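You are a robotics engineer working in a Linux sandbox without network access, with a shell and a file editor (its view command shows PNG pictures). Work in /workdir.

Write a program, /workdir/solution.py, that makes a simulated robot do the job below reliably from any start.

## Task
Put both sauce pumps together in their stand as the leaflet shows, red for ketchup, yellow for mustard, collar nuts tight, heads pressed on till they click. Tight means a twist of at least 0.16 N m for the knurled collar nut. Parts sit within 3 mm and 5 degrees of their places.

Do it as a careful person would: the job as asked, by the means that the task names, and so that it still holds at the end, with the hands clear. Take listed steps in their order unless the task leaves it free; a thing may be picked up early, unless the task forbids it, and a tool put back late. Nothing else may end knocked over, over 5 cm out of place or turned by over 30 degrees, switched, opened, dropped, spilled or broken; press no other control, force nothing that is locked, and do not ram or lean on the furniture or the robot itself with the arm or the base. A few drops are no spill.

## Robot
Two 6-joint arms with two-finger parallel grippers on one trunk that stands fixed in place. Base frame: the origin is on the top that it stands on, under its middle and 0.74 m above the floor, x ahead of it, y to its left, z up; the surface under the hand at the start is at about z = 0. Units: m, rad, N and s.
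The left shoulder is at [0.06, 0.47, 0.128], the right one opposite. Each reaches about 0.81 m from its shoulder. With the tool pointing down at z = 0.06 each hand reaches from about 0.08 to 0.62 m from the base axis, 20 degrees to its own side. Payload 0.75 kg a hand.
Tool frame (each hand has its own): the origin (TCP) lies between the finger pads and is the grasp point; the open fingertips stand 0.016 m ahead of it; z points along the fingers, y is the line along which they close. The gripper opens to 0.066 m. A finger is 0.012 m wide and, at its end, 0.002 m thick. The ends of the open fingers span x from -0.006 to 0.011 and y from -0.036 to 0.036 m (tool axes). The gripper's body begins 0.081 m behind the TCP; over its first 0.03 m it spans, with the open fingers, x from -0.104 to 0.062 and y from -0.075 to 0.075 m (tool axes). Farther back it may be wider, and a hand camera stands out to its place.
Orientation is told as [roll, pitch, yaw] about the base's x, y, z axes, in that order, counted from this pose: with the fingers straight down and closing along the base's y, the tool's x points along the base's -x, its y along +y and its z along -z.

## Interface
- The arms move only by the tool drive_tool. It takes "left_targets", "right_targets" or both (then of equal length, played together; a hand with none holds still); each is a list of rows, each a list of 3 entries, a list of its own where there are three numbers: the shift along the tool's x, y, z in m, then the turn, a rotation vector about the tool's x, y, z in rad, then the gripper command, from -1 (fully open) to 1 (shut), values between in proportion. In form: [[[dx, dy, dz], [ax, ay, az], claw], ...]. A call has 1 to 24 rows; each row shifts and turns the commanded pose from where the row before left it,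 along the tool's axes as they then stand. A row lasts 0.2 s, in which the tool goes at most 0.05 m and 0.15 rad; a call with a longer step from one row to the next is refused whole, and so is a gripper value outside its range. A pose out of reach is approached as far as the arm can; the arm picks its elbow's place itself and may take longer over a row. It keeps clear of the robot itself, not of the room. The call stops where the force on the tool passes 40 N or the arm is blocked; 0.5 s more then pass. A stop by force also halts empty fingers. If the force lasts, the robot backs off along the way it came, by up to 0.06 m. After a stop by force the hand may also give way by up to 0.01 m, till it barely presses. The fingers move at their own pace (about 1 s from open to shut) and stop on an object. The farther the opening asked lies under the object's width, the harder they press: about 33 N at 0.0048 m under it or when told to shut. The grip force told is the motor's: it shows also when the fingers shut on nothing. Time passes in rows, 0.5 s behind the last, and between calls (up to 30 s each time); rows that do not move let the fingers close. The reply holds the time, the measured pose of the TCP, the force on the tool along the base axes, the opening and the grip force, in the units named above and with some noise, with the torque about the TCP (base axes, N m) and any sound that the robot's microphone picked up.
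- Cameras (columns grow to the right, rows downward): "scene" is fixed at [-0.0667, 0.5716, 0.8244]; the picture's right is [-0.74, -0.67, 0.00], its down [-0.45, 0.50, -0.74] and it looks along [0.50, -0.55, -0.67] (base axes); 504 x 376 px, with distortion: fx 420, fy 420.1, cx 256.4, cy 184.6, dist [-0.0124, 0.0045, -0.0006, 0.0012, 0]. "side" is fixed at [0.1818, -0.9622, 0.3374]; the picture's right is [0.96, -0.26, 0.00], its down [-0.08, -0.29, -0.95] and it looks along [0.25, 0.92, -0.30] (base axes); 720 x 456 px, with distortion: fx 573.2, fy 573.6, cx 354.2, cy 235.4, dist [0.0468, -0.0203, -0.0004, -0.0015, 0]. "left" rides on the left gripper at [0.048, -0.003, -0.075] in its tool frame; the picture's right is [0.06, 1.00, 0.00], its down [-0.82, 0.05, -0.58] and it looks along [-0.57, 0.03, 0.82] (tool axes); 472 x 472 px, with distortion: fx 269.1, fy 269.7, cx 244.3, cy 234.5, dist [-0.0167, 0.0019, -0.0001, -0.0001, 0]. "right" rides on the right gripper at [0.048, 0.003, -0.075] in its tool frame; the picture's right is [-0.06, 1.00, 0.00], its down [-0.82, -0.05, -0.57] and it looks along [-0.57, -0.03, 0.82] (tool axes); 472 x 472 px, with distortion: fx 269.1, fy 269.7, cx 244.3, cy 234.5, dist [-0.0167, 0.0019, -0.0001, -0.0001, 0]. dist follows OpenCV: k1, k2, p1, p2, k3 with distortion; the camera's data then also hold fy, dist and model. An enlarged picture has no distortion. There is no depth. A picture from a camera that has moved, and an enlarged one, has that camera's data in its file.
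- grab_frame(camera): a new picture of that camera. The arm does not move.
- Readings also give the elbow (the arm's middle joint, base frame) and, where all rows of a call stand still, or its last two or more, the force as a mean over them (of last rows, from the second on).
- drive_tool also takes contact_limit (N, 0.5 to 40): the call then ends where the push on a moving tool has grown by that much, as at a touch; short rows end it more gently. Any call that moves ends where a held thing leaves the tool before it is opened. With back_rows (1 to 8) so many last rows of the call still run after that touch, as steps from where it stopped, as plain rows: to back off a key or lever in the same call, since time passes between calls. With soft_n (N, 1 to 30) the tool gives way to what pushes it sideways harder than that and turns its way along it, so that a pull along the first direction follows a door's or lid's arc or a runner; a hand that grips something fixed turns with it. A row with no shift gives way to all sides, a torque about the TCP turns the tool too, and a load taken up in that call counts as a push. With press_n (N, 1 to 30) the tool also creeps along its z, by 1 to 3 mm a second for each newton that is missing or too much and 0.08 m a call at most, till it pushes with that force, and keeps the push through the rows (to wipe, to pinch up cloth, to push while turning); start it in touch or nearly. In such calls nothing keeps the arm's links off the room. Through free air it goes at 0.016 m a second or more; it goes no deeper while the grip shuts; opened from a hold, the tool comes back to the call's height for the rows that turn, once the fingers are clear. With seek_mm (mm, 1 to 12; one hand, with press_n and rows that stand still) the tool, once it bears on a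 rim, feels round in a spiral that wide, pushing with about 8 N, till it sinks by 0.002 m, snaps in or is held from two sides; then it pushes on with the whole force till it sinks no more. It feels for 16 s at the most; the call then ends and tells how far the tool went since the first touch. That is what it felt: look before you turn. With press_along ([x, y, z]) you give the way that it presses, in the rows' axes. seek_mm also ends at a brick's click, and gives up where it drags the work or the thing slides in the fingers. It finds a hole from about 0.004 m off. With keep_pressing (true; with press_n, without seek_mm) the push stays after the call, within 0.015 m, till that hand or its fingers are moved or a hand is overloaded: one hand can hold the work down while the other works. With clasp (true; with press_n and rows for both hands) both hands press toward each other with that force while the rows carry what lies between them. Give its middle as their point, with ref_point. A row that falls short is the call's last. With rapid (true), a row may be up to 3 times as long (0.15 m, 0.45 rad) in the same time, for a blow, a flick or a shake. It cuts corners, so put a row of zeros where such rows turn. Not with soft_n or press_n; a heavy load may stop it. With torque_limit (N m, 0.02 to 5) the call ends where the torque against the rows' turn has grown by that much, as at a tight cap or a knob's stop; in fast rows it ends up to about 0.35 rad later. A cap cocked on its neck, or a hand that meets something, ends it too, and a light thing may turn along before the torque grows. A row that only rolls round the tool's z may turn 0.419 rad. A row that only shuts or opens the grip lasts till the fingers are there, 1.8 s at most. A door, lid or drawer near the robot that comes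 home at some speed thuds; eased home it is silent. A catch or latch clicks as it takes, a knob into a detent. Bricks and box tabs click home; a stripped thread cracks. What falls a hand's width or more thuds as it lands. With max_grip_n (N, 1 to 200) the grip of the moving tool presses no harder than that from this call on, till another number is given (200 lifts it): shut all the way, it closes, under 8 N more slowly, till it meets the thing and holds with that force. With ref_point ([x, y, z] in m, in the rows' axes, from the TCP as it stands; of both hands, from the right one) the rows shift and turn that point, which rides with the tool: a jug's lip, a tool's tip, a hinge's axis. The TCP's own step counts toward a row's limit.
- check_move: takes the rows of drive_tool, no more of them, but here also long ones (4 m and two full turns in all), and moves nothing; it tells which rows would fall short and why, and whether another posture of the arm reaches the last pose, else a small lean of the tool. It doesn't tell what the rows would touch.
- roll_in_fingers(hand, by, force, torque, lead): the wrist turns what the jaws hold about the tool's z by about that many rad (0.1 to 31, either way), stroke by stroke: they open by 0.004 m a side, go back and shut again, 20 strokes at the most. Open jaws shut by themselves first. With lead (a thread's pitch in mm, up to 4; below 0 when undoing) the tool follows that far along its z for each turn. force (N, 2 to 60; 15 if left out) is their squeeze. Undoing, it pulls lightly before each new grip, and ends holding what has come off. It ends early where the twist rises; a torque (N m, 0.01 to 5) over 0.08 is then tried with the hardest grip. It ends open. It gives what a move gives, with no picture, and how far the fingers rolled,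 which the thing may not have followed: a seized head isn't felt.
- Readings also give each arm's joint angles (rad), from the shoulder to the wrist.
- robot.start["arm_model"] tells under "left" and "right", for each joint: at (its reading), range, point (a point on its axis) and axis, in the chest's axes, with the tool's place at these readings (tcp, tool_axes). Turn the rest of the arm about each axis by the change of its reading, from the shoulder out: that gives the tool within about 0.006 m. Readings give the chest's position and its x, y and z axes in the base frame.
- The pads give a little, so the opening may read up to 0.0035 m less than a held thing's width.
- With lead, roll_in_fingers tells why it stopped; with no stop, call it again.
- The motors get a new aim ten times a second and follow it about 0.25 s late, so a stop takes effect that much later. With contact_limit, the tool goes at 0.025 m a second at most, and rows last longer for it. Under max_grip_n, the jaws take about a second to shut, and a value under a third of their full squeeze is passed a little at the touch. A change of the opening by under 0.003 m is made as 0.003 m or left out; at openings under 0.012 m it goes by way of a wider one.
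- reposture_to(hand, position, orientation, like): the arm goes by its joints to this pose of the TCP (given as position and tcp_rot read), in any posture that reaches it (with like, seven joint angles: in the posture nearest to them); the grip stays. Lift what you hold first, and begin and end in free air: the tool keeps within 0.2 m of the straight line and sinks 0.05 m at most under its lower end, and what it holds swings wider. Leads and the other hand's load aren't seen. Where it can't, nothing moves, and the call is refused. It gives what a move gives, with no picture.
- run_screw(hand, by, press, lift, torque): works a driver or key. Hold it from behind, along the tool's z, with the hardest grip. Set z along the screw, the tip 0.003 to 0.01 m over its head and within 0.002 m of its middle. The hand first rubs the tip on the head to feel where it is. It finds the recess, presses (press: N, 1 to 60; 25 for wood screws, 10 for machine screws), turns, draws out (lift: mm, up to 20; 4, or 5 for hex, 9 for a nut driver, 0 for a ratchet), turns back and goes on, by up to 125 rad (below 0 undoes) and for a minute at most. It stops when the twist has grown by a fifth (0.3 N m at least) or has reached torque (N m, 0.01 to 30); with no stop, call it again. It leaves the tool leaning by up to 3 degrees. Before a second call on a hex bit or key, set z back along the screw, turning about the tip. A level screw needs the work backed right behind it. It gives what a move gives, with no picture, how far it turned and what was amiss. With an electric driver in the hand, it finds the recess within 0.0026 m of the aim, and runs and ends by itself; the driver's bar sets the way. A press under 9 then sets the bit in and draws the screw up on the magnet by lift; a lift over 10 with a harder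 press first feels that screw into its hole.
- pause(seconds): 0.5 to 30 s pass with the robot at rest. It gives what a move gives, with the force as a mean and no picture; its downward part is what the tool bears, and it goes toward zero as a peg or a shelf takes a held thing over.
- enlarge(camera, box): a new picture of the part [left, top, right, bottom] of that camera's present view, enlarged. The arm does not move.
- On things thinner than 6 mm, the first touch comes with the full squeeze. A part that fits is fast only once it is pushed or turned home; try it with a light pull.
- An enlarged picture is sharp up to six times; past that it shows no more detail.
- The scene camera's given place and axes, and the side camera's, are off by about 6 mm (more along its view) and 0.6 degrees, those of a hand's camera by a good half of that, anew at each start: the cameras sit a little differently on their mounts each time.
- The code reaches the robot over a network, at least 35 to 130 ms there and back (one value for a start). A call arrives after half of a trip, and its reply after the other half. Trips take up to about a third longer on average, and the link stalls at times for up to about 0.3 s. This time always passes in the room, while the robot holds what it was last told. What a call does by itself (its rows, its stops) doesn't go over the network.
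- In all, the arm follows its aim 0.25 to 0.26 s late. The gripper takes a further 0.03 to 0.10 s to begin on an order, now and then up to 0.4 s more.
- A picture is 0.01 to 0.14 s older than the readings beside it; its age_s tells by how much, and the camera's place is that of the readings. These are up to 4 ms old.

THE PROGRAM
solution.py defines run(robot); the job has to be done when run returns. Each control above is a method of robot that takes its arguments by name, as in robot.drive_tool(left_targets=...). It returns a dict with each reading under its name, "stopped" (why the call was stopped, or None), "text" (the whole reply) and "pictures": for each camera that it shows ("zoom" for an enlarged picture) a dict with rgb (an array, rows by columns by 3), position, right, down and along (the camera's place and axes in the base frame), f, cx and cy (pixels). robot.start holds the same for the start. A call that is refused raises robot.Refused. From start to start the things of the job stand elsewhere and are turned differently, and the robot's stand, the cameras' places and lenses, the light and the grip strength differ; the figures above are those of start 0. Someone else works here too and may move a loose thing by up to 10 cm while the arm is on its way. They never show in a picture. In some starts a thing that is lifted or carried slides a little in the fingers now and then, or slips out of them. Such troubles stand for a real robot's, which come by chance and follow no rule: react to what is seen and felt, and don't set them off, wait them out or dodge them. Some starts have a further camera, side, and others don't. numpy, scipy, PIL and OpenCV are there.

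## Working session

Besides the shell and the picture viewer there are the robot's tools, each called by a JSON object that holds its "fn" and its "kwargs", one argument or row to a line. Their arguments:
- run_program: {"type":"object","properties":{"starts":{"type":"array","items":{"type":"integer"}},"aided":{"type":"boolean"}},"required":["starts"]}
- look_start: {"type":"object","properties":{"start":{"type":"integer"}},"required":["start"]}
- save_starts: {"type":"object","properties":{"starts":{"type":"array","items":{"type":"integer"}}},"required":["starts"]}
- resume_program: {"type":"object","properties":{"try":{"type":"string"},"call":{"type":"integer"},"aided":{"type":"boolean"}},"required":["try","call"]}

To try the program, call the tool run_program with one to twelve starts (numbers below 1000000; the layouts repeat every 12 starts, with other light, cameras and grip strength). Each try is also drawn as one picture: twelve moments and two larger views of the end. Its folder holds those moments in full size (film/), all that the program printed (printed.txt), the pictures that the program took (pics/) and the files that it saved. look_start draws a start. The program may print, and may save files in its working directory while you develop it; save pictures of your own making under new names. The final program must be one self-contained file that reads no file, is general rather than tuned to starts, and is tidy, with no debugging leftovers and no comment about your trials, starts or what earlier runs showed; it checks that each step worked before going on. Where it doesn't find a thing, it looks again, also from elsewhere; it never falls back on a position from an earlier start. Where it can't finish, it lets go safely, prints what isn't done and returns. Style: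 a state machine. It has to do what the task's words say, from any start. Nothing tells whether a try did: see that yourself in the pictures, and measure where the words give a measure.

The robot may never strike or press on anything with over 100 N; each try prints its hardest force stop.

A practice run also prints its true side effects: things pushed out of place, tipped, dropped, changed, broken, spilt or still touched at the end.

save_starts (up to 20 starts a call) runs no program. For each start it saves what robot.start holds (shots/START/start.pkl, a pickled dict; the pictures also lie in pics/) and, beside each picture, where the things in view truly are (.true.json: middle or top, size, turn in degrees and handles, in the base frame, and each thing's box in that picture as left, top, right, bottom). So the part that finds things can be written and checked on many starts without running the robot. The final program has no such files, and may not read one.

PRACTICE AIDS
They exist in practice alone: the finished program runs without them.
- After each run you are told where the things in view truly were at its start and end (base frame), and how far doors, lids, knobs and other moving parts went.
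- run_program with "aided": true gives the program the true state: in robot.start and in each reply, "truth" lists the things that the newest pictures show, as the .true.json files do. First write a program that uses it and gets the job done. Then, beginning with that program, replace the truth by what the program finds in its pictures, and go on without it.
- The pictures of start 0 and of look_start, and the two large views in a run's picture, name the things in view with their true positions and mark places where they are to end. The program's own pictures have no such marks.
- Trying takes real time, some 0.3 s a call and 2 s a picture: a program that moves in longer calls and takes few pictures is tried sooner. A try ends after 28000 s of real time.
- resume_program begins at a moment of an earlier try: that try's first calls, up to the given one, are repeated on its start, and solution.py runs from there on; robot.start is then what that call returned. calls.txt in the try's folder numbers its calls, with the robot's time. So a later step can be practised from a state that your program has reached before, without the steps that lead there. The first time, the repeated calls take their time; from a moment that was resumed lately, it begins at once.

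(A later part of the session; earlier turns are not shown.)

```bash
cd /workdir && cat src/00_head.py src/75_finder.py src/85_cell.py
```

```text
"""Twin sauce pump: puts both pumps together in their stand, in the leaflet's order.

The hand cameras find each part by fitting a model of its edges.  A Kalman filter joins these
fits into one map of the parts and learns on the way how far each arm truly lies from its
readings.  A state machine (class Job) picks, carries, sets in and checks one part after another.
Lengths are in m and angles in rad unless a name says otherwise.
"""
import contextlib
import itertools
import math
from typing import NamedTuple

import cv2
import numpy as np
from scipy.spatial.transform import Rotation

MM = 0.001
DEG = math.pi / 180
X, Y, Z = np.eye(3)


class Trouble(Exception):
    """A step did not work; the text tells what was found."""


class NoWay(Trouble):
    """An arm can't get there; it has not moved."""


class Lost(Trouble):
    """A thing is not where the map has it."""

    def __init__(self, thing):
        super().__init__(f"{thing} is not where it was")
        self.thing = thing
# ---------------------------------------------------------------- finding things on the table

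class Shot(NamedTuple):
    """A picture, and an arm's joint readings when it was taken."""
    arm: Arm
    joints: np.ndarray
    view: View


class Template:
    """The edges and the coloured spots that a thing and its load show from above, when it leans by tilt and lies so high."""

    ABOVE = np.array([0.001, 0, 3])

    def __init__(self, root, tilt=0 * Z, height=0.0):
        self.stance = shifted(root.shape.stance(tilt), Z * height)
        family = [(thing, self.stance @ inv(root.pose) @ thing.pose) for thing in root.family()]

        def open_above(points):
            return ~np.any([thing.shape.hides(apply(inv(at), points), apply(inv(at), self.ABOVE)) for thing, at in family], 0)

        edges = [(at, *thing.shape.edges(apply(inv(at), self.ABOVE))) for thing, at in family]
        points = np.concatenate([apply(at, points) for at, points, _ in edges])
        tangents = np.concatenate([tangents @ at[:3, :3].T for at, _, tangents in edges])
        kept = np.flatnonzero(open_above(points) & (abs(tangents[:, 2]) < 0.8) & (points[:, 2] > height + 2 * MM))
        kept = kept[::1 + len(kept) // 70]
        self.points, self.tangents = points[kept], tangents[kept]
        along = abs(self.tangents[:, 0]) > abs(self.tangents[:, 1])
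        self.groups = [group for group in (along, ~along) if group.any()]
        spots = [(apply(at, point), colour or thing.colour) for thing, at in family for point, colour in thing.shape.spots]
        self.spots = [(point, colour) for point, colour in spots if open_above(point[None])[0]]
        self.radius = max(norm(point[:2]) for point in [*self.points, *(point for point, _ in self.spots)])
        self.cell = max(3 * MM, self.radius / 25)
        period = 2 * math.pi / (1 if norm(tilt) else root.shape.turns)
        self.yaws = steps(0, period, 1.5 * self.cell / self.radius)[:-1]

    def match(self, view, camera, free, centre, reach):
        """The best few scores and poses within reach of centre; only free pixels count."""
        rim, half = math.ceil(self.radius / self.cell) + 1, math.ceil(reach / self.cell)
        line = np.arange(-half - rim, half + rim + 1) * self.cell
        cells = np.stack(np.meshgrid(line + centre[0], line + centre[1], [0.0], indexing="ij"), -1)[:, :, 0]
        planes, layers = {}, {}

        def plane(height):
            if height not in planes:
                points = apply(inv(camera), cells + Z * height).astype(np.float32)
                spots = view.project(points)
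                planes[height] = points, spots, view.shows(points) & free[view.pixels(spots)]
            return planes[height]

        def layer(height, channel):
            points, spots, usable = plane(height)
            if isinstance(channel, str):
                painted = view.colours[channel][view.pixels(spots)] & usable
                return np.minimum(2 * cv2.blur(painted.astype(np.float32), (3, 3)), 1)
            along = (rot(Z * channel * math.pi / BINS) @ X) @ camera[:3, :3]
            across = (along[:2] * points[..., 2:] - points[..., :2] * along[2])[..., ::-1] * (-1, 1)
            near = view.nearness(spots, direction_bin(across), 0.8 * self.cell * view.focal / abs(points[..., 2]))
            near = (near * usable).astype(np.float32)
            return near - cv2.blur(near, (9, 9))

        def mean(marks):
            total = np.zeros((2 * half + 1, 2 * half + 1), np.float32)
            for point, channel in marks:
                key = round(point[2] / self.cell) * self.cell, channel
                if key not in layers:
                    layers[key] = layer(*key)
                i, j = rim + np.rint(point[:2] / self.cell).astype(int)
                total += layers[key][i:i + len(total), j:j + len(total)]
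            return total / max(len(marks), 1)

        scores = []
        for turn in (rot(Z * yaw) for yaw in self.yaws):
            sides = [mean(list(zip(self.points[group] @ turn.T, direction_bin(self.tangents[group] @ turn.T))))
                     for group in self.groups]
            edges = 0.75 * np.min(sides, 0) + 0.25 * np.max(sides, 0)
            scores.append(edges + 0.5 * mean([(turn @ point, colour) for point, colour in self.spots]))
        best, turns, found = np.max(scores, 0), np.argmax(scores, 0), []
        for _ in range(3):
            i, j = np.unravel_index(best.argmax(), best.shape)
            found.append((float(best[i, j]), flat(*cells[i + rim, j + rim], self.yaws[turns[i, j]]) @ self.stance))
            best[max(i - 6, 0):i + 7, max(j - 6, 0):j + 7] = -1
        return found


class Finder:
    """Finds a thing in some shots; it counts as found only where two of them agree on it."""

    def __init__(self, eyes):
        self.eyes, self.atlas = eyes, eyes.atlas

    @staticmethod
    def free_pixels(shot, others):
        """The pixels that neither these things nor a finger cover."""
        arm, free = shot.arm, np.ones(shot.view.size[::-1], np.uint8)
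        fingers = hand_boxes(arm.opening)[:2 * len(FINGER_SLABS)]
        clouds = [apply(thing.pose, thing.shape.cloud) for thing in others]
        for cloud in clouds + [apply(arm.pose, grid(*box.T)) for box in fingers]:
            spots = shot.view.project(apply(inv(arm.camera.pose), cloud)).clip(-5000, 5000)
            cv2.fillConvexPoly(free, cv2.convexHull(spots.astype(np.int32)), 0)
        return cv2.erode(free, np.ones((5, 5))) > 0

    def guesses(self, templates, shots, near, others):
        """Scores, templates, shots and poses of the matches beside the other things, the best first."""
        found, saved = [], self.atlas.save()
        for shot in shots:
            shot.arm.stand_at(shot.joints)
            camera, free = shot.arm.camera.pose, self.free_pixels(shot, others)
            for template in templates:
                centre, reach = near or (camera[:3, 3] + 0.3 * camera[:3, 2], 0.33 + template.radius)
                matches = template.match(shot.view, camera, free, centre, reach)
                found += [(score, template, shot, frame) for score, frame in matches if score > 0.15]
        self.atlas.restore(saved)
        return sorted(found, key=first, reverse=True)

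    @staticmethod
    def painted(template, thing, shot):
        """Whether each of the thing's colours shows at about half of its spots or more."""
        frame, view, shown = inv(shot.arm.camera.pose) @ thing.pose, shot.view, {}
        for point, colour in template.spots:
            around = view.project(apply(frame, point)) + grid((-1.5, 0, 1.5), (-1.5, 0, 1.5))
            shown.setdefault(colour, []).append(view.colours[colour][view.pixels(around)].any())
        return all(np.mean(spots) > 0.39 for spots in shown.values())

    def confirm(self, template, thing, lead, shots):
        """Fits the thing where the template matched in the lead shot, then checks it in the others."""
        lead.arm.stand_at(lead.joints)
        frame, slope = thing.seen_from(lead.arm.camera)
        sight, up = unit(frame[:3, 3]), lead.arm.camera.pose[2, :3]
        matched = np.zeros((6, 6))
        matched[:3, :3] = (np.eye(3) - np.outer(sight, sight)) / (1.2 * template.cell) ** 2
        matched[3:, 3:] = np.outer(up, up) / (4 * DEG) ** 2
        self.atlas.correct(slope, matched, np.zeros(6))
        quality = self.eyes.check(lead.view, thing)
        if not quality or not self.painted(template, thing, lead):
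            return False

        agreed = self.votes(thing, [shot for shot in shots if shot is not lead])
        return bool(agreed) and quality + max(agreed) > (1.15 if template.spots else 1.35)

    def votes(self, thing, shots, shifty=False):
        """The qualities of the thing's good fits to these shots, unless most that should show it don't."""
        def shown(shot):
            shot.arm.stand_at(shot.joints)
            return len(self.eyes.visible(shot.view.camera, thing, shot.view)[0])

        votes = [self.eyes.locate([shot.view], thing) if shifty else self.eyes.check(shot.view, thing)
                 for shot in sorted(shots, key=shown, reverse=True) if shown(shot)]
        agreed = [vote for vote in votes if vote]
        return agreed if len(agreed) > votes.count(0) / 2 else []

    def attempt(self, thing, shots, test):
        """Puts the thing on the map; that, and what test does to the atlas, is kept only if test comes out true."""
        known, saved, now = list(self.eyes.things), self.atlas.save(), {shot.arm: shot.arm.joints for shot in shots}
        self.eyes.things[:] = self.others(thing) + thing.family()
        if not test() or self.overlaps(thing):
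            self.eyes.things[:] = known
            self.atlas.restore(saved)
            return False
        for arm, joints in now.items():
            arm.stand_at(joints)
        return True

    def overlaps(self, thing):
        """Whether a loose thing would lie inside a large one, whose edges it must then have matched."""
        large = [other for other in self.others(thing) if other.kind in ("stand", "jar", thing.kind)]
        return thing.parent is None and any(gap(apply(inv(a.pose) @ b.pose, b.shape.cloud), a.shape.bounds()) < -5 * MM
                                            for other in large for a, b in ((thing, other), (other, thing)))

    def others(self, thing):
        return [other for other in self.eyes.things if thing not in other.lineage()]

    def forget(self, thing):
        self.eyes.things[:] = self.others(thing)

    def recheck(self, thing, shots):
        """Whether the thing is where the atlas has it, or nearly."""
        return self.attempt(thing, shots, lambda: sum(sorted(self.votes(thing, shots, True))[-2:]) > 1.3)

    def find(self, thing, shots, near=None):
        """Looks for a thing that stands on the table, anywhere or within near = (centre, reach)."""
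        def stands(template, shot, frame):
            thing.settle(None, frame, on_table(0.1, 30 * DEG))
            return self.confirm(template, thing, shot, shots)

        guesses = self.guesses([Template(thing)], shots, near, self.others(thing))
        return any(self.attempt(thing, shots, lambda: stands(*guess[1:])) for guess in guesses[:10])

    def find_fallen(self, thing, shots, near, leads, askew=False):
        """Looks for a part on its side or upside down; askew, for one that leans or lies on other things."""
        def lies(template, shot, frame):
            thing.settle(None, frame, spread(0.1, 0.1, (15 if askew else 2) * MM, 8 * DEG, 8 * DEG, 30 * DEG))
            return self.confirm(template, thing, shot, shots)

        angles, heights = ([20, 45, 70, 90, 110], (0, 0.02, 0.085)) if askew else ([90], [0])
        angles = [0] if thing.kind == "ball" else [0, 180] + angles + [-angle for angle in angles if thing.kind == "head"]
        others = [other for other in self.others(thing) if not askew or other.kind in (thing.kind, "leaflet")]
        guesses = self.guesses([Template(thing, Y * angle * DEG, height) for angle in angles for height in heights], leads, near, others)
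        return any(self.attempt(thing, shots, lambda: lies(*guess[1:])) for guess in guesses[:30])

    def turn_right(self, thing, shots):
        """A fallen part may look much the same from several sides: takes the way round that fits best, if any does."""
        def turned(tilt):
            self.atlas.restore(found)
            thing.settle(None, thing.pose @ pose(middle, rot(tilt * DEG)) @ pose(-middle), loose(3 * MM, 4 * DEG))
            return sum(self.votes(thing, shots)) * (1 + 0.04 * thing.pose[2, 2]), self.atlas.save()

        def fits():
            merit, best = max(map(turned, tilts), key=first)
            self.atlas.restore(best)
            return merit > 1.3

        found, middle = self.atlas.save(), thing.shape.middle()
        tilts = [0 * Y, 180 * Y] + ([90 * X, -90 * X, 90 * Y, -90 * Y] if thing.kind == "jar" else [])
        return self.attempt(thing, shots, fits)
# ---------------------------------------------------------------- both arms among the things

class Cell:
    """Moves the arms clear of the things and of each other, and shows them the table from many sides."""

    # Bearing from the shoulder toward the middle (degrees), distance, and the fingers' lean (degrees).
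    OUTLOOKS = [(45, 0.30, 10), (78, 0.30, 10), (115, 0.22, 0), (70, 0.17, 0), (20, 0.17, 0), (10, 0.32, 10)]
    PARKED = (-15, 0.25, 0)
    ALOFT = 0.32

    def __init__(self, robot):
        self.atlas, self.things, self.table, self.out = Atlas(), [], [], None
        self.arms = [Arm(robot, self.atlas, side) for side in ("right", "left")]
        self.eyes = Eyes(robot, self.atlas, self.arms, self.things)
        self.finder = Finder(self.eyes)
        self.stand, self.leaflet = Thing(self.atlas, "stand"), Thing(self.atlas, "leaflet")
        bases = [post(arm.chain.shoulder, (0.1, 0.02), (0.07, 0.17)) for arm in self.arms]
        self.robot_cloud = np.concatenate(bases + [post(0 * Z, (0.055, 0.09), (0.03, 0.6))])

    def cloud(self, but=None):
        return np.concatenate([apply(thing.pose, thing.shape.cloud) for thing in self.things if thing is not but] + [self.robot_cloud])

    def space(self, arm):
        """What this arm must keep clear of, the other hand included."""
        other = next(other for other in self.arms if other is not arm)
        hand = [apply(other.pose, grid(*np.linspace(*box, 4).T)) for box in hand_boxes(other.opening)[-len(HAND_BOXES) - 2:]]
        return Space(np.concatenate([self.cloud(arm.held), *hand]), arm.opening, arm.held, arm.held and arm.held.local)

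    def travel(self, arm, goal):
        """Takes the tool to goal; the other arm is parked first."""
        if self.out not in (None, arm):
            self.park(self.out)
        self.out = arm
        arm.drive(self.space(arm).route(arm, goal), pace=0.04)

    def park(self, arm):
        """Takes the hand out of the way, to where its camera watches the stand."""
        goal = self.outlook(arm, *self.PARKED)
        to_stand = self.stand.pose[:3, 3] - goal[:3, 3]
        watching = (pose(goal[:3, 3], tool_axes(heading(to_stand), tilt * DEG)) for tilt in (25, 15))
        self.travel(arm, next((at for at in watching if self.stand in self.things and arm.joints_for(at) is not None), goal))
        self.out = None

    def rise(self, arm, least):
        """Lifts the tool straight up, so far at least and on till it is clear, as far as the arm reaches."""
        space, goal = self.space(arm), arm.pose
        for height in np.arange(0.01, least + 0.11, 0.005):
            higher = shifted(arm.pose, Z * height)
            if arm.joints_for(higher) is None:
                break
            goal = higher
            if height >= least and space.gap(goal) > 5 * MM:
                break
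        arm.move(goal, 5 * MM, 1)

    def first_free(self, arm, goals):
        """The first of these tool poses that the arm reaches with room to spare."""
        space = self.space(arm)
        return next((goal for goal in goals if arm.joints_for(goal) is not None and space.gap(goal) > 8 * MM), None)

    def outlook(self, arm, bearing, distance, tilt):
        azimuth = -math.copysign(DEG, arm.chain.shoulder[1]) * bearing
        point = arm.chain.shoulder * (1, 1, 0) + rot(Z * azimuth) @ X * distance + Z * self.ALOFT
        return pose(point, tool_axes(azimuth, tilt * DEG))

    def shoot(self, arm, things=()):
        view = arm.camera.view(self.eyes.frame_box(arm.camera, things))
        return Shot(arm, arm.joints, view)

    def look_round(self):
        """Shots from above all things; they also show each camera's place on its hand."""
        shots = []
        for arm in self.arms:
            if arm.chain.stretch(arm.joints) > 0.97:
                arm.unbend(arm.joints_for(self.outlook(arm, *self.OUTLOOKS[0])))
            self.rise(arm, self.ALOFT - arm.pose[2, 3])
            for outlook in self.OUTLOOKS + [self.PARKED]:
                self.travel(arm, self.outlook(arm, *outlook))
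                shots.append(self.shoot(arm))
            self.out = None
            self.eyes.calibrate(arm, [shot.view for shot in shots if shot.arm is arm])
        return shots

    def tour(self, centres, height):
        """Takes a camera this high over each centre, from two sides, and yields its arm: the nearer one, or the laden one."""
        def lookout(arm, centre, swing, tilt):
            axes = tool_axes(heading(centre - arm.chain.shoulder) + swing, tilt)
            camera = pose(axes=axes) @ arm.camera.mount
            ray = camera[:3, :3] @ arm.camera.lens.rays(arm.camera.lens.size * (0.5, 0.25))
            return pose(centre + ray * height / ray[2] - camera[:3, 3], axes)

        arms = [arm for arm in self.arms if arm.held] or self.arms
        for arm in sorted(arms, key=lambda arm: arm is not self.out):
            for centre, swing in itertools.product(centres, (-20 * DEG, 20 * DEG)):
                if arm is min(arms, key=lambda arm: norm(centre - arm.chain.shoulder)):
                    goal = self.first_free(arm, (lookout(arm, centre, swing, tilt * DEG) for tilt in range(0, 50, 10)))
                    if goal is not None:
                        with contextlib.suppress(NoWay):
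                            self.travel(arm, goal)
                            yield arm

    def look_over(self, centres, height):
        return [self.shoot(arm) for arm in self.tour(centres, height)]

    def examine(self, part):
        """Whether close pictures bear out that the part lies here; they also show which way round."""
        part.loosen(loose(4 * MM, 4 * DEG))
        shots = [self.shoot(arm, [part]) for arm in self.tour([apply(part.pose, part.shape.middle())], 0.23)]
        shots += [shot._replace(view=camera.view(self.eyes.frame_box(camera, [part]))) for shot in shots[-1:] for camera in self.eyes.fixed]
        return self.finder.turn_right(part, shots)

    def map_table(self):
        """Notes the points between the things as places that are surely on the table."""
        outline = cv2.convexHull(np.float32([thing.pose[:2, 3] for thing in self.things if thing is not self.leaflet]))
        points = grid(np.arange(-0.3, 0.7, 0.025), np.arange(-0.7, 0.7, 0.025), [0])
        self.table = [point for point in points if cv2.pointPolygonTest(outline, tuple(point[:2]), False) >= 0]
```

```bash
cd /workdir && cat src/80_planner.py; cat dev/x4.py; cat dev/dbg.py
```

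```text
# ---------------------------------------------------------------- choosing grips and ways

class Handling(NamedTuple):
    """How one kind of part is held (mm, N, degrees)."""
    tips: float      # height of the fingertips on it
    top: float
    width: float
    squeeze: float
    steepest: int    # most lean of the fingers


class Seat(NamedTuple):
    """Where one kind of part goes (mm, degrees)."""
    base: str        # what it ends in
    height: float    # and how high in that
    short: float     # how much higher it may stay
    give: float      # how sure that height is
    play: float
    sway: float      # how far it may lean there
    gates: list      # on its way: what it is lined up with, the height on that at which the two meet, and its halts over that


HANDLING = {
    "jar": Handling(tips=52, top=80, width=3, squeeze=30, steepest=30),
    "lid": Handling(tips=13, top=27, width=36, squeeze=20, steepest=30),
    "barrel": Handling(tips=97, top=104, width=28, squeeze=25, steepest=60),
    "ball": Handling(tips=-3, top=7, width=14, squeeze=10, steepest=60),
    "spring": Handling(tips=38, top=56, width=19.5, squeeze=10, steepest=60),
    "piston": Handling(tips=58, top=88, width=11.6, squeeze=20, steepest=60),
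    "nut": Handling(tips=7, top=26, width=46, squeeze=20, steepest=50),
    "head": Handling(tips=6, top=24, width=31.5, squeeze=25, steepest=50),
}
SEATS = {
    "jar": Seat("stand", BAY_FLOOR, short=3, give=0.3, play=0.8, sway=0.3, gates=[("stand", 41, (12, 3, -6, -32.5))]),
    "lid": Seat("jar", 73, short=2.5, give=0.3, play=1.0, sway=0.4, gates=[("jar", 78.5, (12, 3, -5.5))]),
    "barrel": Seat("lid", -63, short=3, give=0.3, play=0.8, sway=0.5, gates=[("lid", 27, (12, 3, -6, -90))]),
    "ball": Seat("barrel", 10.5, short=4, give=0.3, play=0.1, sway=0, gates=[("barrel", 104, (18, 9))]),
    "spring": Seat("barrel", 4.5, short=12, give=0.3, play=0.1, sway=0, gates=[("barrel", 104, (12, 3, -7, -35))]),
    "piston": Seat("barrel", 60.5, short=4, give=1, play=0.3, sway=1.5, gates=[("barrel", 104, (12, 3, -6, -43.5))]),
    "nut": Seat("lid", 27, short=1.7, give=1, play=0.8, sway=1.5, gates=[("piston", 65, (33, 3, -16)), ("barrel", 93, (4, -3))]),
    "head": Seat("piston", 80.2, short=3.8, give=2.5, play=0.3, sway=2, gates=[("piston", 88, (12, 3, -5.5))]),
}
PAD, TIP, POINT = np.array([(2, 0, 10), (2.5, 0, 13.4), (2.8, 0, 16)]) * MM
CRUISE = 0.13


class Halt(NamedTuple):
    """A point of a part's way down: upright, so high over a mouth on a guide, or on the table (None)."""
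    guide: Thing
    mouth: np.ndarray
    height: float

    def at(self, higher=0.0):
        """The part's pose there."""
        rise = Z * (self.height + higher)
        if self.guide is None:
            return shifted(self.mouth, rise)
        square = self.guide if self.guide.kind == "jar" else self.guide.lineage()[0]
        return pose((self.guide.pose @ self.mouth)[:3, 3], square.pose[:3, :3]) @ pose(rise)


def wide(kind):
    """The opening with which the fingers go round a part."""
    return min(Arm.OPEN, (HANDLING[kind].width + 20) * MM)


def hover(kind):
    """How far above its grip the hand waits and looks."""
    return max(HANDLING[kind].top - HANDLING[kind].tips + 18, 35) * MM


def access(kind, frame):
    """From which side the fingers come to a part at frame: from above; to a fallen jar through its mouth, and from less far."""
    return 0.7 * frame[:3, 2] if kind == "jar" and lean(frame) > 10 * DEG else Z


def toppled(kind, frame):
    """Whether a part at frame has to be stood up before it can be set in."""
    return kind not in ("jar", "lid", "ball") and lean(frame) > 30 * DEG


def grips(kind, any_side=False):
    """Tool poses in the part's frame: those for setting it in, or those that hold its middle from any side.

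    A jar is held by a wall; steeply leaning fingers fit in only near rim and corner."""
    handling = HANDLING[kind]
    slants = [(tilt, Z * handling.tips) for tilt in range(0, handling.steepest + 1, 10)]
    if any_side:
        slants = [(tilt, Z * (handling.top / 2 - 8)) for tilt in range(-180, 180, 5)]
    if kind == "jar":
        holds = [(rot(Z * k * 90 * DEG) @ Y * 36, (k + flip) * 90 * DEG) for k in range(4) for flip in (0, 2)]
        slants += [(tilt, X * along + Z * 62) for tilt, along in ((40, 2), (50, 12), (60, 22), (-40, -12), (-50, -22))]
    else:
        holds = [(0 * Z, k * 15 * DEG) for k in range(24) if kind != "head" or 3 <= k % 12 <= 9]
    for (tilt, tips), (wall, azimuth) in itertools.product(slants, holds):
        axes = tool_axes(azimuth, tilt * DEG)
        pad = wall + rot(Z * azimuth) @ tips + Z * 6 * abs(axes[2]).sum()
        yield pose(-axes @ TIP if kind == "ball" else pad * MM - axes @ PAD, axes)


def alike(kind, in_tool):
    """The part's poses in the tool that can't be told from this one."""
    if kind == "ball":
        return [pose(in_tool[:3, 3], grip[:3, :3].T) for grip in grips(kind)]
    return [in_tool @ flat(yaw=2 * math.pi * k / SHAPES[kind].turns) for k in range(SHAPES[kind].turns)]


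def gap(points, boxes):
    """The least distance from these points to these boxes, up to 5 cm; below zero inside."""
    points = points[((points > boxes[:, 0].min(0) - 0.05) & (points < boxes[:, 1].max(0) + 0.05)).all(1)]
    return float((abs(points[:, None] - boxes.mean(1)) - (boxes[:, 1] - boxes[:, 0]) / 2).max(2).min(initial=0.05))


def gap_to_line(points, start, end):
    along = np.clip((points - start) @ (end - start) / norm(end - start) ** 2, 0, 1)
    return float(np.linalg.norm(points - start - along[:, None] * (end - start), axis=1).min(initial=1))


def post(centre, *tiers):
    """Points round an upright post, given as tiers of radius and top."""
    tops = [0] + [top for _, top in tiers]
    return np.concatenate([circle(int(radius / 0.003)) * radius + (*centre[:2], z)
                           for (radius, top), low in zip(tiers, tops) for z in steps(low, top, 0.02)])


class Space:
    """What a hand, and the part that it carries, must keep clear of."""

    def __init__(self, cloud, opening, part=None, in_tool=None):
        self.cloud, self.tall = cloud, cloud[cloud[:, 2] > 0.1]
        self.bodies = [(np.eye(4), hand_boxes(opening))]
        if part:
            self.bodies.append((in_tool, part.shape.bounds()))
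        self.standards = [(0.0, 0.025), (0.0, 0.012)] if part else [(CRUISE, 0.03), (0.0, 0.025), (0.0, 0.012)]
        self.corners = np.concatenate([apply(frame, grid(*box.T)) for frame, boxes in self.bodies for box in boxes])

    def height(self, tool):
        return float(apply(tool, self.corners)[:, 2].min())

    def gap(self, tool):
        return min([self.height(tool)] + [gap(apply(inv(tool @ frame), self.cloud), boxes) for frame, boxes in self.bodies])

    def forearm_gap(self, arm, joints):
        return gap_to_line(self.tall, *arm.chain.links(joints + arm.bend(joints))[1][[2, 4]]) - 0.045

    def cost(self, arm, tool, rise, side=Z):
        """How awkward it is to come straight to this tool pose from so far off on that side."""
        cost = 0.0
        for height in (rise, 0.0):
            joints = arm.joints_for(shifted(tool, side * height))
            if joints is None:
                return math.inf
            cost += (max(0, arm.chain.stretch(joints) - 0.92) / 0.04) ** 2 + 0.1 * joints[5] ** 2 + 0.3 * joints[3] ** 2
        least = min([self.forearm_gap(arm, joints)] + [self.gap(shifted(tool, side * z)) for z in steps(0, rise, 0.025)])
        return cost + (max(0, 0.012 - least) / 0.005) ** 2 if least > 0.5 * MM else math.inf

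    def passable(self, arm, start, end, ends, cruise, margin):
        """Whether the line between these joints keeps clear and high, the more so the farther from the way's ends."""
        count = 2 + int(abs((end - start) * (0.6, 0.6, 0.45, 0.3, 0.3, 0.15)).sum() / 0.02)
        for share in sorted(np.linspace(0, 1, count), key=lambda s: abs(s - 0.5)):
            joints = start + (end - start) * share
            tool = arm.tool_at(joints)
            aside = [(between(tool, at), least, height) for at, least, height in ends]
            clear = min([margin] + [least + 0.3 * norm(step * (1, 1, 1, 0.1, 0.1, 0.1)) for step, least, _ in aside])
            high = min([cruise] + [height + 1.5 * max(norm(step[:2]) - 0.03, 0) for step, _, height in aside])
            if self.height(tool) < high or self.gap(tool) < clear or self.forearm_gap(arm, joints) < min(clear, 0):
                return False
        return True

    def route(self, arm, goal):
        """Joint readings that lead to goal clear of everything; an empty hand keeps over all loose things if it can."""
        start, end = arm.joints, arm.joints_for(goal)
        if end is None:
            raise NoWay(f"the {arm.side} arm can't reach there")
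        ends = [(at, self.gap(at) - 2 * MM, self.height(at) - 5 * MM) for at in (arm.pose, goal)]
        random = np.random.default_rng(0)

        def stops(near):
            for _ in range(120):
                lift, back, side = random.uniform(0, 1, 3) * (0.25, 0.25, 0.2) * random.uniform(0.3, 1, 3)
                tool = arm.tool_at(near + ((start + end) / 2 - near) * random.uniform(0, 1) ** 2)
                inward = unit((arm.chain.shoulder - tool[:3, 3]) * (1, 1, 0))
                stop = arm.joints_for(shifted(tool, Z * lift + inward * back + np.cross(Z, inward) * side * random.uniform(-1, 1)))
                if stop is not None:
                    yield stop

        def length(way):
            return sum(norm(there - here) for here, there in zip([start, *way], way))

        def free(here, there):
            key = id(here), id(there), cruise, margin
            if key not in tested:
                tested[key] = self.passable(arm, here, there, ends, cruise, margin)
            return tested[key]

        early, late, tested = list(stops(start)), list(stops(end)), {}
        ways = [[end]] + [[stop, end] for stop in early + late] + [[a, b, end] for a in early[:40] for b in late[:40]]
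        ways.sort(key=lambda way: length(way) + 0.3 * len(way))
        for cruise, margin in self.standards:
            for way in ways:
                legs = list(zip([start, *way], way))
                if all(free(*leg) for leg in [legs[0], legs[-1], *legs[1:-1]]):
                    return way
        raise NoWay(f"no clear way for the {arm.side} arm")


class Planner:
    """Chooses arm and grip for a part and, where no arm can well take it all the way, a place in between."""

    DETOUR = 12.0

    def __init__(self, cell, part, whim=0):
        """With some whim the choice differs from try to try."""
        self.cell, self.part, self.kind, self.known = cell, part, part.kind, {}
        self.whim, self.random = whim, np.random.default_rng(whim)
        self.space = Space(cell.cloud(part), wide(part.kind))

    def cost(self, arm, tool, rise, side=Z):
        if tool[2, 2] > -0.45:
            return math.inf
        key = arm, rise, *np.round(tool[:3], 4).ravel()
            slant = math.acos(np.clip(-tool[2, 2], -1, 1)) / (30 * DEG if self.kind == "ball" else 15 * DEG)
            self.known[key] = 0.5 * slant ** 2 + self.space.cost(arm, tool, rise, side) + self.random.uniform(0, self.whim)

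    def bring(self, arm, in_tool, way):
        """The cost of taking the part down this way, and the pose in the tool to reckon with for that."""
        goal = way[-1].at()
        rise = round(way[0].at(0.01)[2, 3] - goal[2, 3], 3)
        return min(((self.cost(arm, goal @ inv(held), rise), held) for held in alike(self.kind, in_tool)), key=first)

    def takes(self, start):
        """Cost, arm and grip for each way to take the part: best with the fingers closing level and the camera's sight free."""
        near = self.space.cloud[np.linalg.norm(self.space.cloud - start[:3, 3], axis=1) < 0.15]
        tools = (start @ grip for grip in grips(self.kind, toppled(self.kind, start)))
        for tool in (tool for tool in tools if abs(tool[2, 1]) < 0.6 and tool[2, 2] < -0.45):
            tool = shifted(tool, Z * np.clip(1 * MM - self.space.height(tool), 0, 4 * MM))
            for arm in self.cell.arms:
                blind = gap_to_line(near, *apply(tool, [0 * Z, arm.camera.mount[:3, 3]])) < 7 * MM
                cost = self.cost(arm, tool, hover(self.kind), access(self.kind, start))
                yield cost + (tool[2, 1] / 0.12) ** 2 + 4 * blind, arm, inv(start) @ tool

    def direct(self, takes, way):
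        """Cost, arm, grip and way for the best move with one of these takes."""
        best = math.inf, None, None, way
        for cost, arm, grip in sorted(takes, key=first):
            if cost < best[0]:
                best = min(best, (cost + self.bring(arm, inv(grip), way)[0], arm, grip, way), key=first)
        return best

    def spots(self, count, lying=False):
        """Ways down to so many free places on the table that the arms reach well, for the part upright or lying."""
        def ease(spot):
            tools = [(arm, pose(spot + Z * 0.08, tool_axes(heading(spot - arm.chain.shoulder)))) for arm in self.cell.arms]
            return sum(min(self.cost(arm, tool, 0.05), 10) for arm, tool in tools) - 20 * room(spot)

        def room(spot):
            return min(np.linalg.norm((self.space.cloud - spot)[:, :2], axis=1).min() - radius, 0.07)

        stance, chosen = self.part.shape.stance(Y * 90 * DEG * lying), []
        radius = np.linalg.norm(apply(stance, self.part.shape.cloud)[:, :2], axis=1).max()
        for spot in sorted((spot for spot in self.cell.table if room(spot) > 0.025), key=ease):
            if len(chosen) < count and all(norm(spot - other) > 0.045 for other in chosen):
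                chosen.append(spot)
        yaws = heading(self.cell.stand.pose[:3, 0]) + np.arange(6 if lying else 1) * 60 * DEG
        return [[Halt(None, flat(*spot, yaw) @ stance, height) for height in (0.01, 0.0)] for spot in chosen for yaw in yaws]

    def plan(self, way, relay):
        """Arm, grip and way down for the part's next move; with relay, it may be set down in between.

        A toppled part is first stood on the table, if need be after it has been laid down another way."""
        fallen, takes = toppled(self.kind, self.part.pose), list(self.takes(self.part.pose))
        goals = self.spots(6) if fallen else [way]
        options = [self.direct(takes, goal) for goal in goals]
        if relay and min(options, key=first)[0] > self.DETOUR * (4 if fallen else 1):
            for cost, *move in (self.direct(takes, spot) for spot in self.spots(4, fallen)):
                onward = list(self.takes(move[2][-1].at())) if cost < math.inf else []
                options.append((self.DETOUR + cost + min(self.direct(onward, goal)[0] for goal in goals), *move))
        cost, *move = min(options, key=first)
        if cost == math.inf:
            raise Trouble(f"no arm can move {self.part}")
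        return move

    def put_down(self, arm):
        """A way down to the table for the part as this arm holds it, upright if it can."""
        for lying in (False, True):
            for spot in self.spots(30, lying):
                if self.bring(arm, self.part.local, spot)[0] < 3 * self.DETOUR:
                    return spot
        raise Trouble(f"no place to put {self.part} down")

    def from_above(self, axis, point, tilts):
        """Arm and tool pose (in the part's frame) that have this point of the tool on the part's axis."""
        poses = [pose(axis - axes @ point, axes) for tilt in tilts for axes in (tool_axes(k * 15 * DEG, tilt) for k in range(24))]
        cost, arm, grip = min(((self.cost(arm, self.part.pose @ grip, 0.03), arm, grip)
                               for arm in self.cell.arms for grip in poses), key=first)
        if cost == math.inf:
            raise Trouble(f"no arm reaches {self.part} from above")
        return arm, grip
D.stop = 'barrel'; D.blind = START in (21, 25, 27); D.dropped = set(); D.rng = np.random.default_rng(START + 1)
D.drop = () if START == 21 else ('jar', 'lid') if START < 27 else ('lid',)
_travel = Cell.travel
def _travel2(self, arm, goal):
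    if arm.held and arm.held.kind in D.drop and arm.held not in D.dropped:
        D.dropped.add(arm.held); way = [arm.joints] + self.space(arm).route(arm, goal)
        f = D.rng.uniform(.25, .9) * (len(way) - 1); k = int(f)
        arm.drive(way[1:k + 1] + [way[k] + (way[k + 1] - way[k]) * (f - k)], pace=.04)
        say('DROP', arm.held, arm.held.pose[:3, 3] * 1e3)
        arm.open_to(arm.opening + .016); arm.shut(20); arm.camera.view()
        for t in D.truth:
            if t['name'].split()[-1] == arm.held.kind: say('  LANDED', t)
        raise Trouble('dropped on purpose')
    _travel(self, arm, goal)
Cell.travel = _travel2
# ---- development hooks
import pickle, time, os, sys, traceback, builtins
np.set_printoptions(precision=1, suppress=True, linewidth=200)
U6 = np.r_[[1000] * 3, [1 / DEG] * 3]
LOG = open('log.txt', 'w', buffering=1)
def say(*a): builtins.print(*a, file=LOG)
def print(*a):
    say('PRINT', *a); builtins.print(str(' '.join(map(str, a)))[:110]) if D.prints < 7 or not str(a[0]).startswith('trouble') else 0; D.prints += 1
class D: n = 0; ov = None; view = None; moves = []; calls = 0; robot = None; truth = []; known = {}; save = True; t = 0; prints = 0; quiet = False; stop = None; blind = False
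def flush(keep=0):
    while len(D.ovs) > keep:
        view = next(iter(D.ovs)); ov = D.ovs.pop(view)
        if D.save: os.makedirs('ov', exist_ok=True); cv2.imwrite('ov/%04d.jpg' % view.n, ov[..., ::-1], [1, 80])
D.ovs = {}; D.fits = []
_vinit = View.__init__
def _vinit2(self, *a): _vinit(self, *a); self.n = D.calls
View.__init__ = _vinit2
_init = Fit.__init__
def _fit(self, view, frame, cov, points, tangents):
    _init(self, view, frame, cov, points, tangents)
    D.last = 'n%d q%.2f b%.0f s%.1f %s' % (len(points), self.quality, self.blur, self.surprise, self.step * U6)
    if D.quiet: return
    if view not in D.ovs:
        flush(3); D.ovs[view] = cv2.resize(view.rgb, None, fx=1.3, fy=1.3, interpolation=cv2.INTER_CUBIC)
    for f, c, r in ((frame, (255, 0, 255), 4), (nudge(frame, self.step), (0, 255, 255) if self.quality > Eyes.SURE else (0, 0, 255), 7)):
        for u in view.project(apply(f, points)): cv2.circle(D.ovs[view], tuple(int(v) for v in np.round(np.clip(((u + .5) * 1.3 - .5) * 8, -1e5, 1e5))), r, c, -1, cv2.LINE_AA, 3)
Fit.__init__ = _fit
_efit = Eyes.fit
def _efit2(self, view, thing):
    r = _efit(self, view, thing)
    if not D.quiet and r[0]: D.fits.append((view.n, thing.kind, nudge(r[0].frame, r[0].step), r[0].quality, r[0].points, view.camera.name, thing.parent is not None and not isinstance(thing.parent, Thing)))
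    if not D.quiet and r[0]: say('   fit c%d %s x%.1f %-9s' % (view.n, view.camera.name[:2], view.focal / view.camera.lens.focal, (thing.colour or '-')[0] + thing.kind), D.last)
    return r
Eyes.fit = _efit2
_look = Eyes.look
def _look2(self, cameras, things, frame=()):
    r = _look(self, cameras, things, frame)
    if not D.quiet: say('   LOOK c%d' % D.calls, '+'.join(c.name[:2] for c in cameras), ' '.join('%s:%s' % (t.kind, '-' if q is None else '%.2f' % q) for t, q in r.items()))
    return r
Eyes.look = _look2
def _quiet(name):
    f = getattr(Finder, name)
    def g(self, thing, shots, *a, **k):
        D.quiet = True; t = time.process_time()
        try: r = f(self, thing, shots, *a, **k)
        finally: D.quiet = False
        say('  ', name, thing, len(shots), r, thing.pose[:3, 3] * 1e3, 'yaw %.0f lean %.0f cpu %.1f' % (heading(thing.pose[:3, 0]) / DEG, lean(thing.pose) / DEG, time.process_time() - t)); return r
    setattr(Finder, name, g)
_quiet('find'); _quiet('recheck'); _quiet('find_fallen'); _quiet('turn_right')
def extra(r): return [l for l in r['text'].split('\n') if not l.startswith(('left', 'right', 'chest', 't:', 'stops so far'))]
import re
START = int((re.findall(r'start(\d+)', os.getcwd()) or [-1])[-1]); say('cwd', os.getcwd(), START)
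class Spy:
    def __init__(s, r): D.robot = s; s.r = r; s.start = dict(r.start, pictures={k: v for k, v in r.start['pictures'].items() if k != 'side' or not D.blind}); s.Refused = r.Refused; s.note(r.start)
    def note(s, r):
        D.t = r.get('t', D.t)
        if r.get('truth'):
            t = r['truth']; D.truth = t['things'] if isinstance(t, dict) and 'things' in t else t
    def __getattr__(s, k):
        f = getattr(s.r, k)
        def g(**a):
            D.calls += 1; r = f(**a); s.note(r)
            if k not in ('enlarge', 'grab_frame'):
                D.moves.append((D.calls, k, {x: y for x, y in a.items() if 'targets' not in x}, {x: y for x, y in r.items() if x not in ('pictures', 'truth', 'text')}))
                if extra(r): say('  NOTE c%d' % D.calls, extra(r))
            return r
        return g
_drive = Arm.drive
def _drive2(self, path, *a, **k):
    b = self.pose; _drive(self, path, *a, **k)
    say('    c%d %s drive%d %s miss %s F %s w %.1f' % (D.calls, self.side[0], len(path), between(b, self.tool_at(path[-1]))[:3] * 1e3, between(self.tool_at(path[-1]), self.pose)[:3] * 1e3, np.array(self.reply[self.side + '_force']), self.opening * 1e3))
Arm.drive = _drive2
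_push = Arm.push
def _push2(self, f):
    r = _push(self, f); say('    c%d push F %.1f at %s' % (D.calls, r, self.pose[:3, 3] * 1e3)); return r
Arm.push = _push2
_gb = Eyes.green_bore
def _gb2(self, camera, barrel):
    pc = np.percentile
    def spy(a, q):
        r = pc(a, q)
        if q == 90: say('   GREEN c%d %.2f off-axis %.0f' % (D.calls, r, math.acos(unit(camera.pose[:3, 3] - apply(barrel.pose, Z * .1))[2]) / DEG))
        return r
    np.percentile = spy
    try: return _gb(self, camera, barrel)
    finally: np.percentile = pc
Eyes.green_bore = _gb2
def tell(part):
    for t in D.truth:
        if t['name'].split()[-1] == part.kind and norm(np.array(t['centre'][:2]) - part.pose[:2, 3]) < .045: say('  TRUTH', t['name'], np.array(t['centre']) * 1e3, 'yaw', t.get('yaw'), 'tilt', t.get('tilt'), '| mine', part.pose[:3, 3] * 1e3, 'yaw %.1f lean %.1f' % (heading(part.pose[:3, 0]) / DEG, lean(part.pose) / DEG), 'stand', [x['yaw'] for x in D.truth if 'stand' in x['name']])
def _state(name):
    f = getattr(Job, name)
    def g(self):
        p = self.part; a = self.arm; info = ''
        if name == 'choose':
            checkpoint(self)
            if D.stop and self.steps and self.steps[0][1] == D.stop: return self.finish
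        if name in ('recover', 'search'): checkpoint(self)
        if name == 'reach': info = '%s tilt %.0f az %.0f -> %s' % (a.side, math.acos(np.clip(-self.over_part()[2, 2], -1, 1)) / DEG, heading(-self.over_part()[:3, 0]) / DEG, self.way[0].guide or (self.way[0].mouth[:2, 3] * 1e3, round(lean(self.way[0].mouth) / DEG)))
        if name in ('carry', 'line_up', 'back_off', 'let_go'): info = 'h%.0f inhand %s lean %.1f miss %s tilt %.0f' % (self.way[min(self.halt, len(self.way) - 1)].height * 1e3, (part_shift(self)) * U6, lean(p.pose) / DEG, self.miss(self.way[min(self.halt, len(self.way) - 1)])[:3] * 1e3, math.acos(np.clip(-a.pose[2, 2], -1, 1)) / DEG)
        say('STATE %s c%d t%.0f real%.0f cpu%.0f' % (name, D.calls, D.t, time.time() - T0, time.process_time()), '' if name == 'choose' else p, info)
        try: return f(self)
        finally:
            if name in ('verify', 'tighten', 'press'): say('  RESULT', p, p.local[:3, 3] * 1e3, 'lean %.1f' % (lean(p.local) / DEG)); tell(p)
    g.__name__ = name; setattr(Job, name, g)
def part_shift(job):
    return min((between(h, job.part.local) for h in alike(job.part.kind, inv(job.grip))), key=lambda s: norm(s[3:]) + 20 * norm(s[:3]))
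for _n in 'survey search choose reach grasp carry line_up lower back_off wring push_on let_go verify peer tighten press recover give_up finish'.split(): _state(_n)
class _P(pickle.Pickler):
    def persistent_id(s, o):
        if o is D.robot: return 'robot'
        if isinstance(o, type) and globals().get(o.__name__) is o: return 'class:' + o.__name__
        for k, v in SHAPES.items():
            if o is v: return 'shape:' + k
class _U(pickle.Unpickler):
    def persistent_load(s, p): return D.robot if p == 'robot' else SHAPES[p[6:]] if p.startswith('shape:') else globals()[p[6:]]
def checkpoint(job):
    for a in job.cell.arms: a.reply = {k: v for k, v in a.reply.items() if k not in ('pictures', 'truth')}
    os.makedirs('ck', exist_ok=True)
    with open('ck/%04d.pkl' % D.calls, 'wb') as f: _P(f).dump(job)
def restore(run, call):
    D.calls = call
    return _U(open('/workdir/runs/%s/ck/%04d.pkl' % (run, call), 'rb')).load()
T0 = time.time()
RESUME = None
def run(robot):
    robot = Spy(robot)
    try:
        if RESUME: job = restore(*RESUME[:2]); job.run(getattr(job, RESUME[2]))
        else: job = Job(robot); job.run(job.survey)
    except Exception: say(traceback.format_exc()); builtins.print(traceback.format_exc()[-400:])
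    finally: flush(); pickle.dump(D.moves, open('moves.pkl', 'wb')); pickle.dump(D.fits, open('fits.pkl', 'wb')); say('END c%d t%.0f real%.0f' % (D.calls, D.t, time.time() - T0))
```

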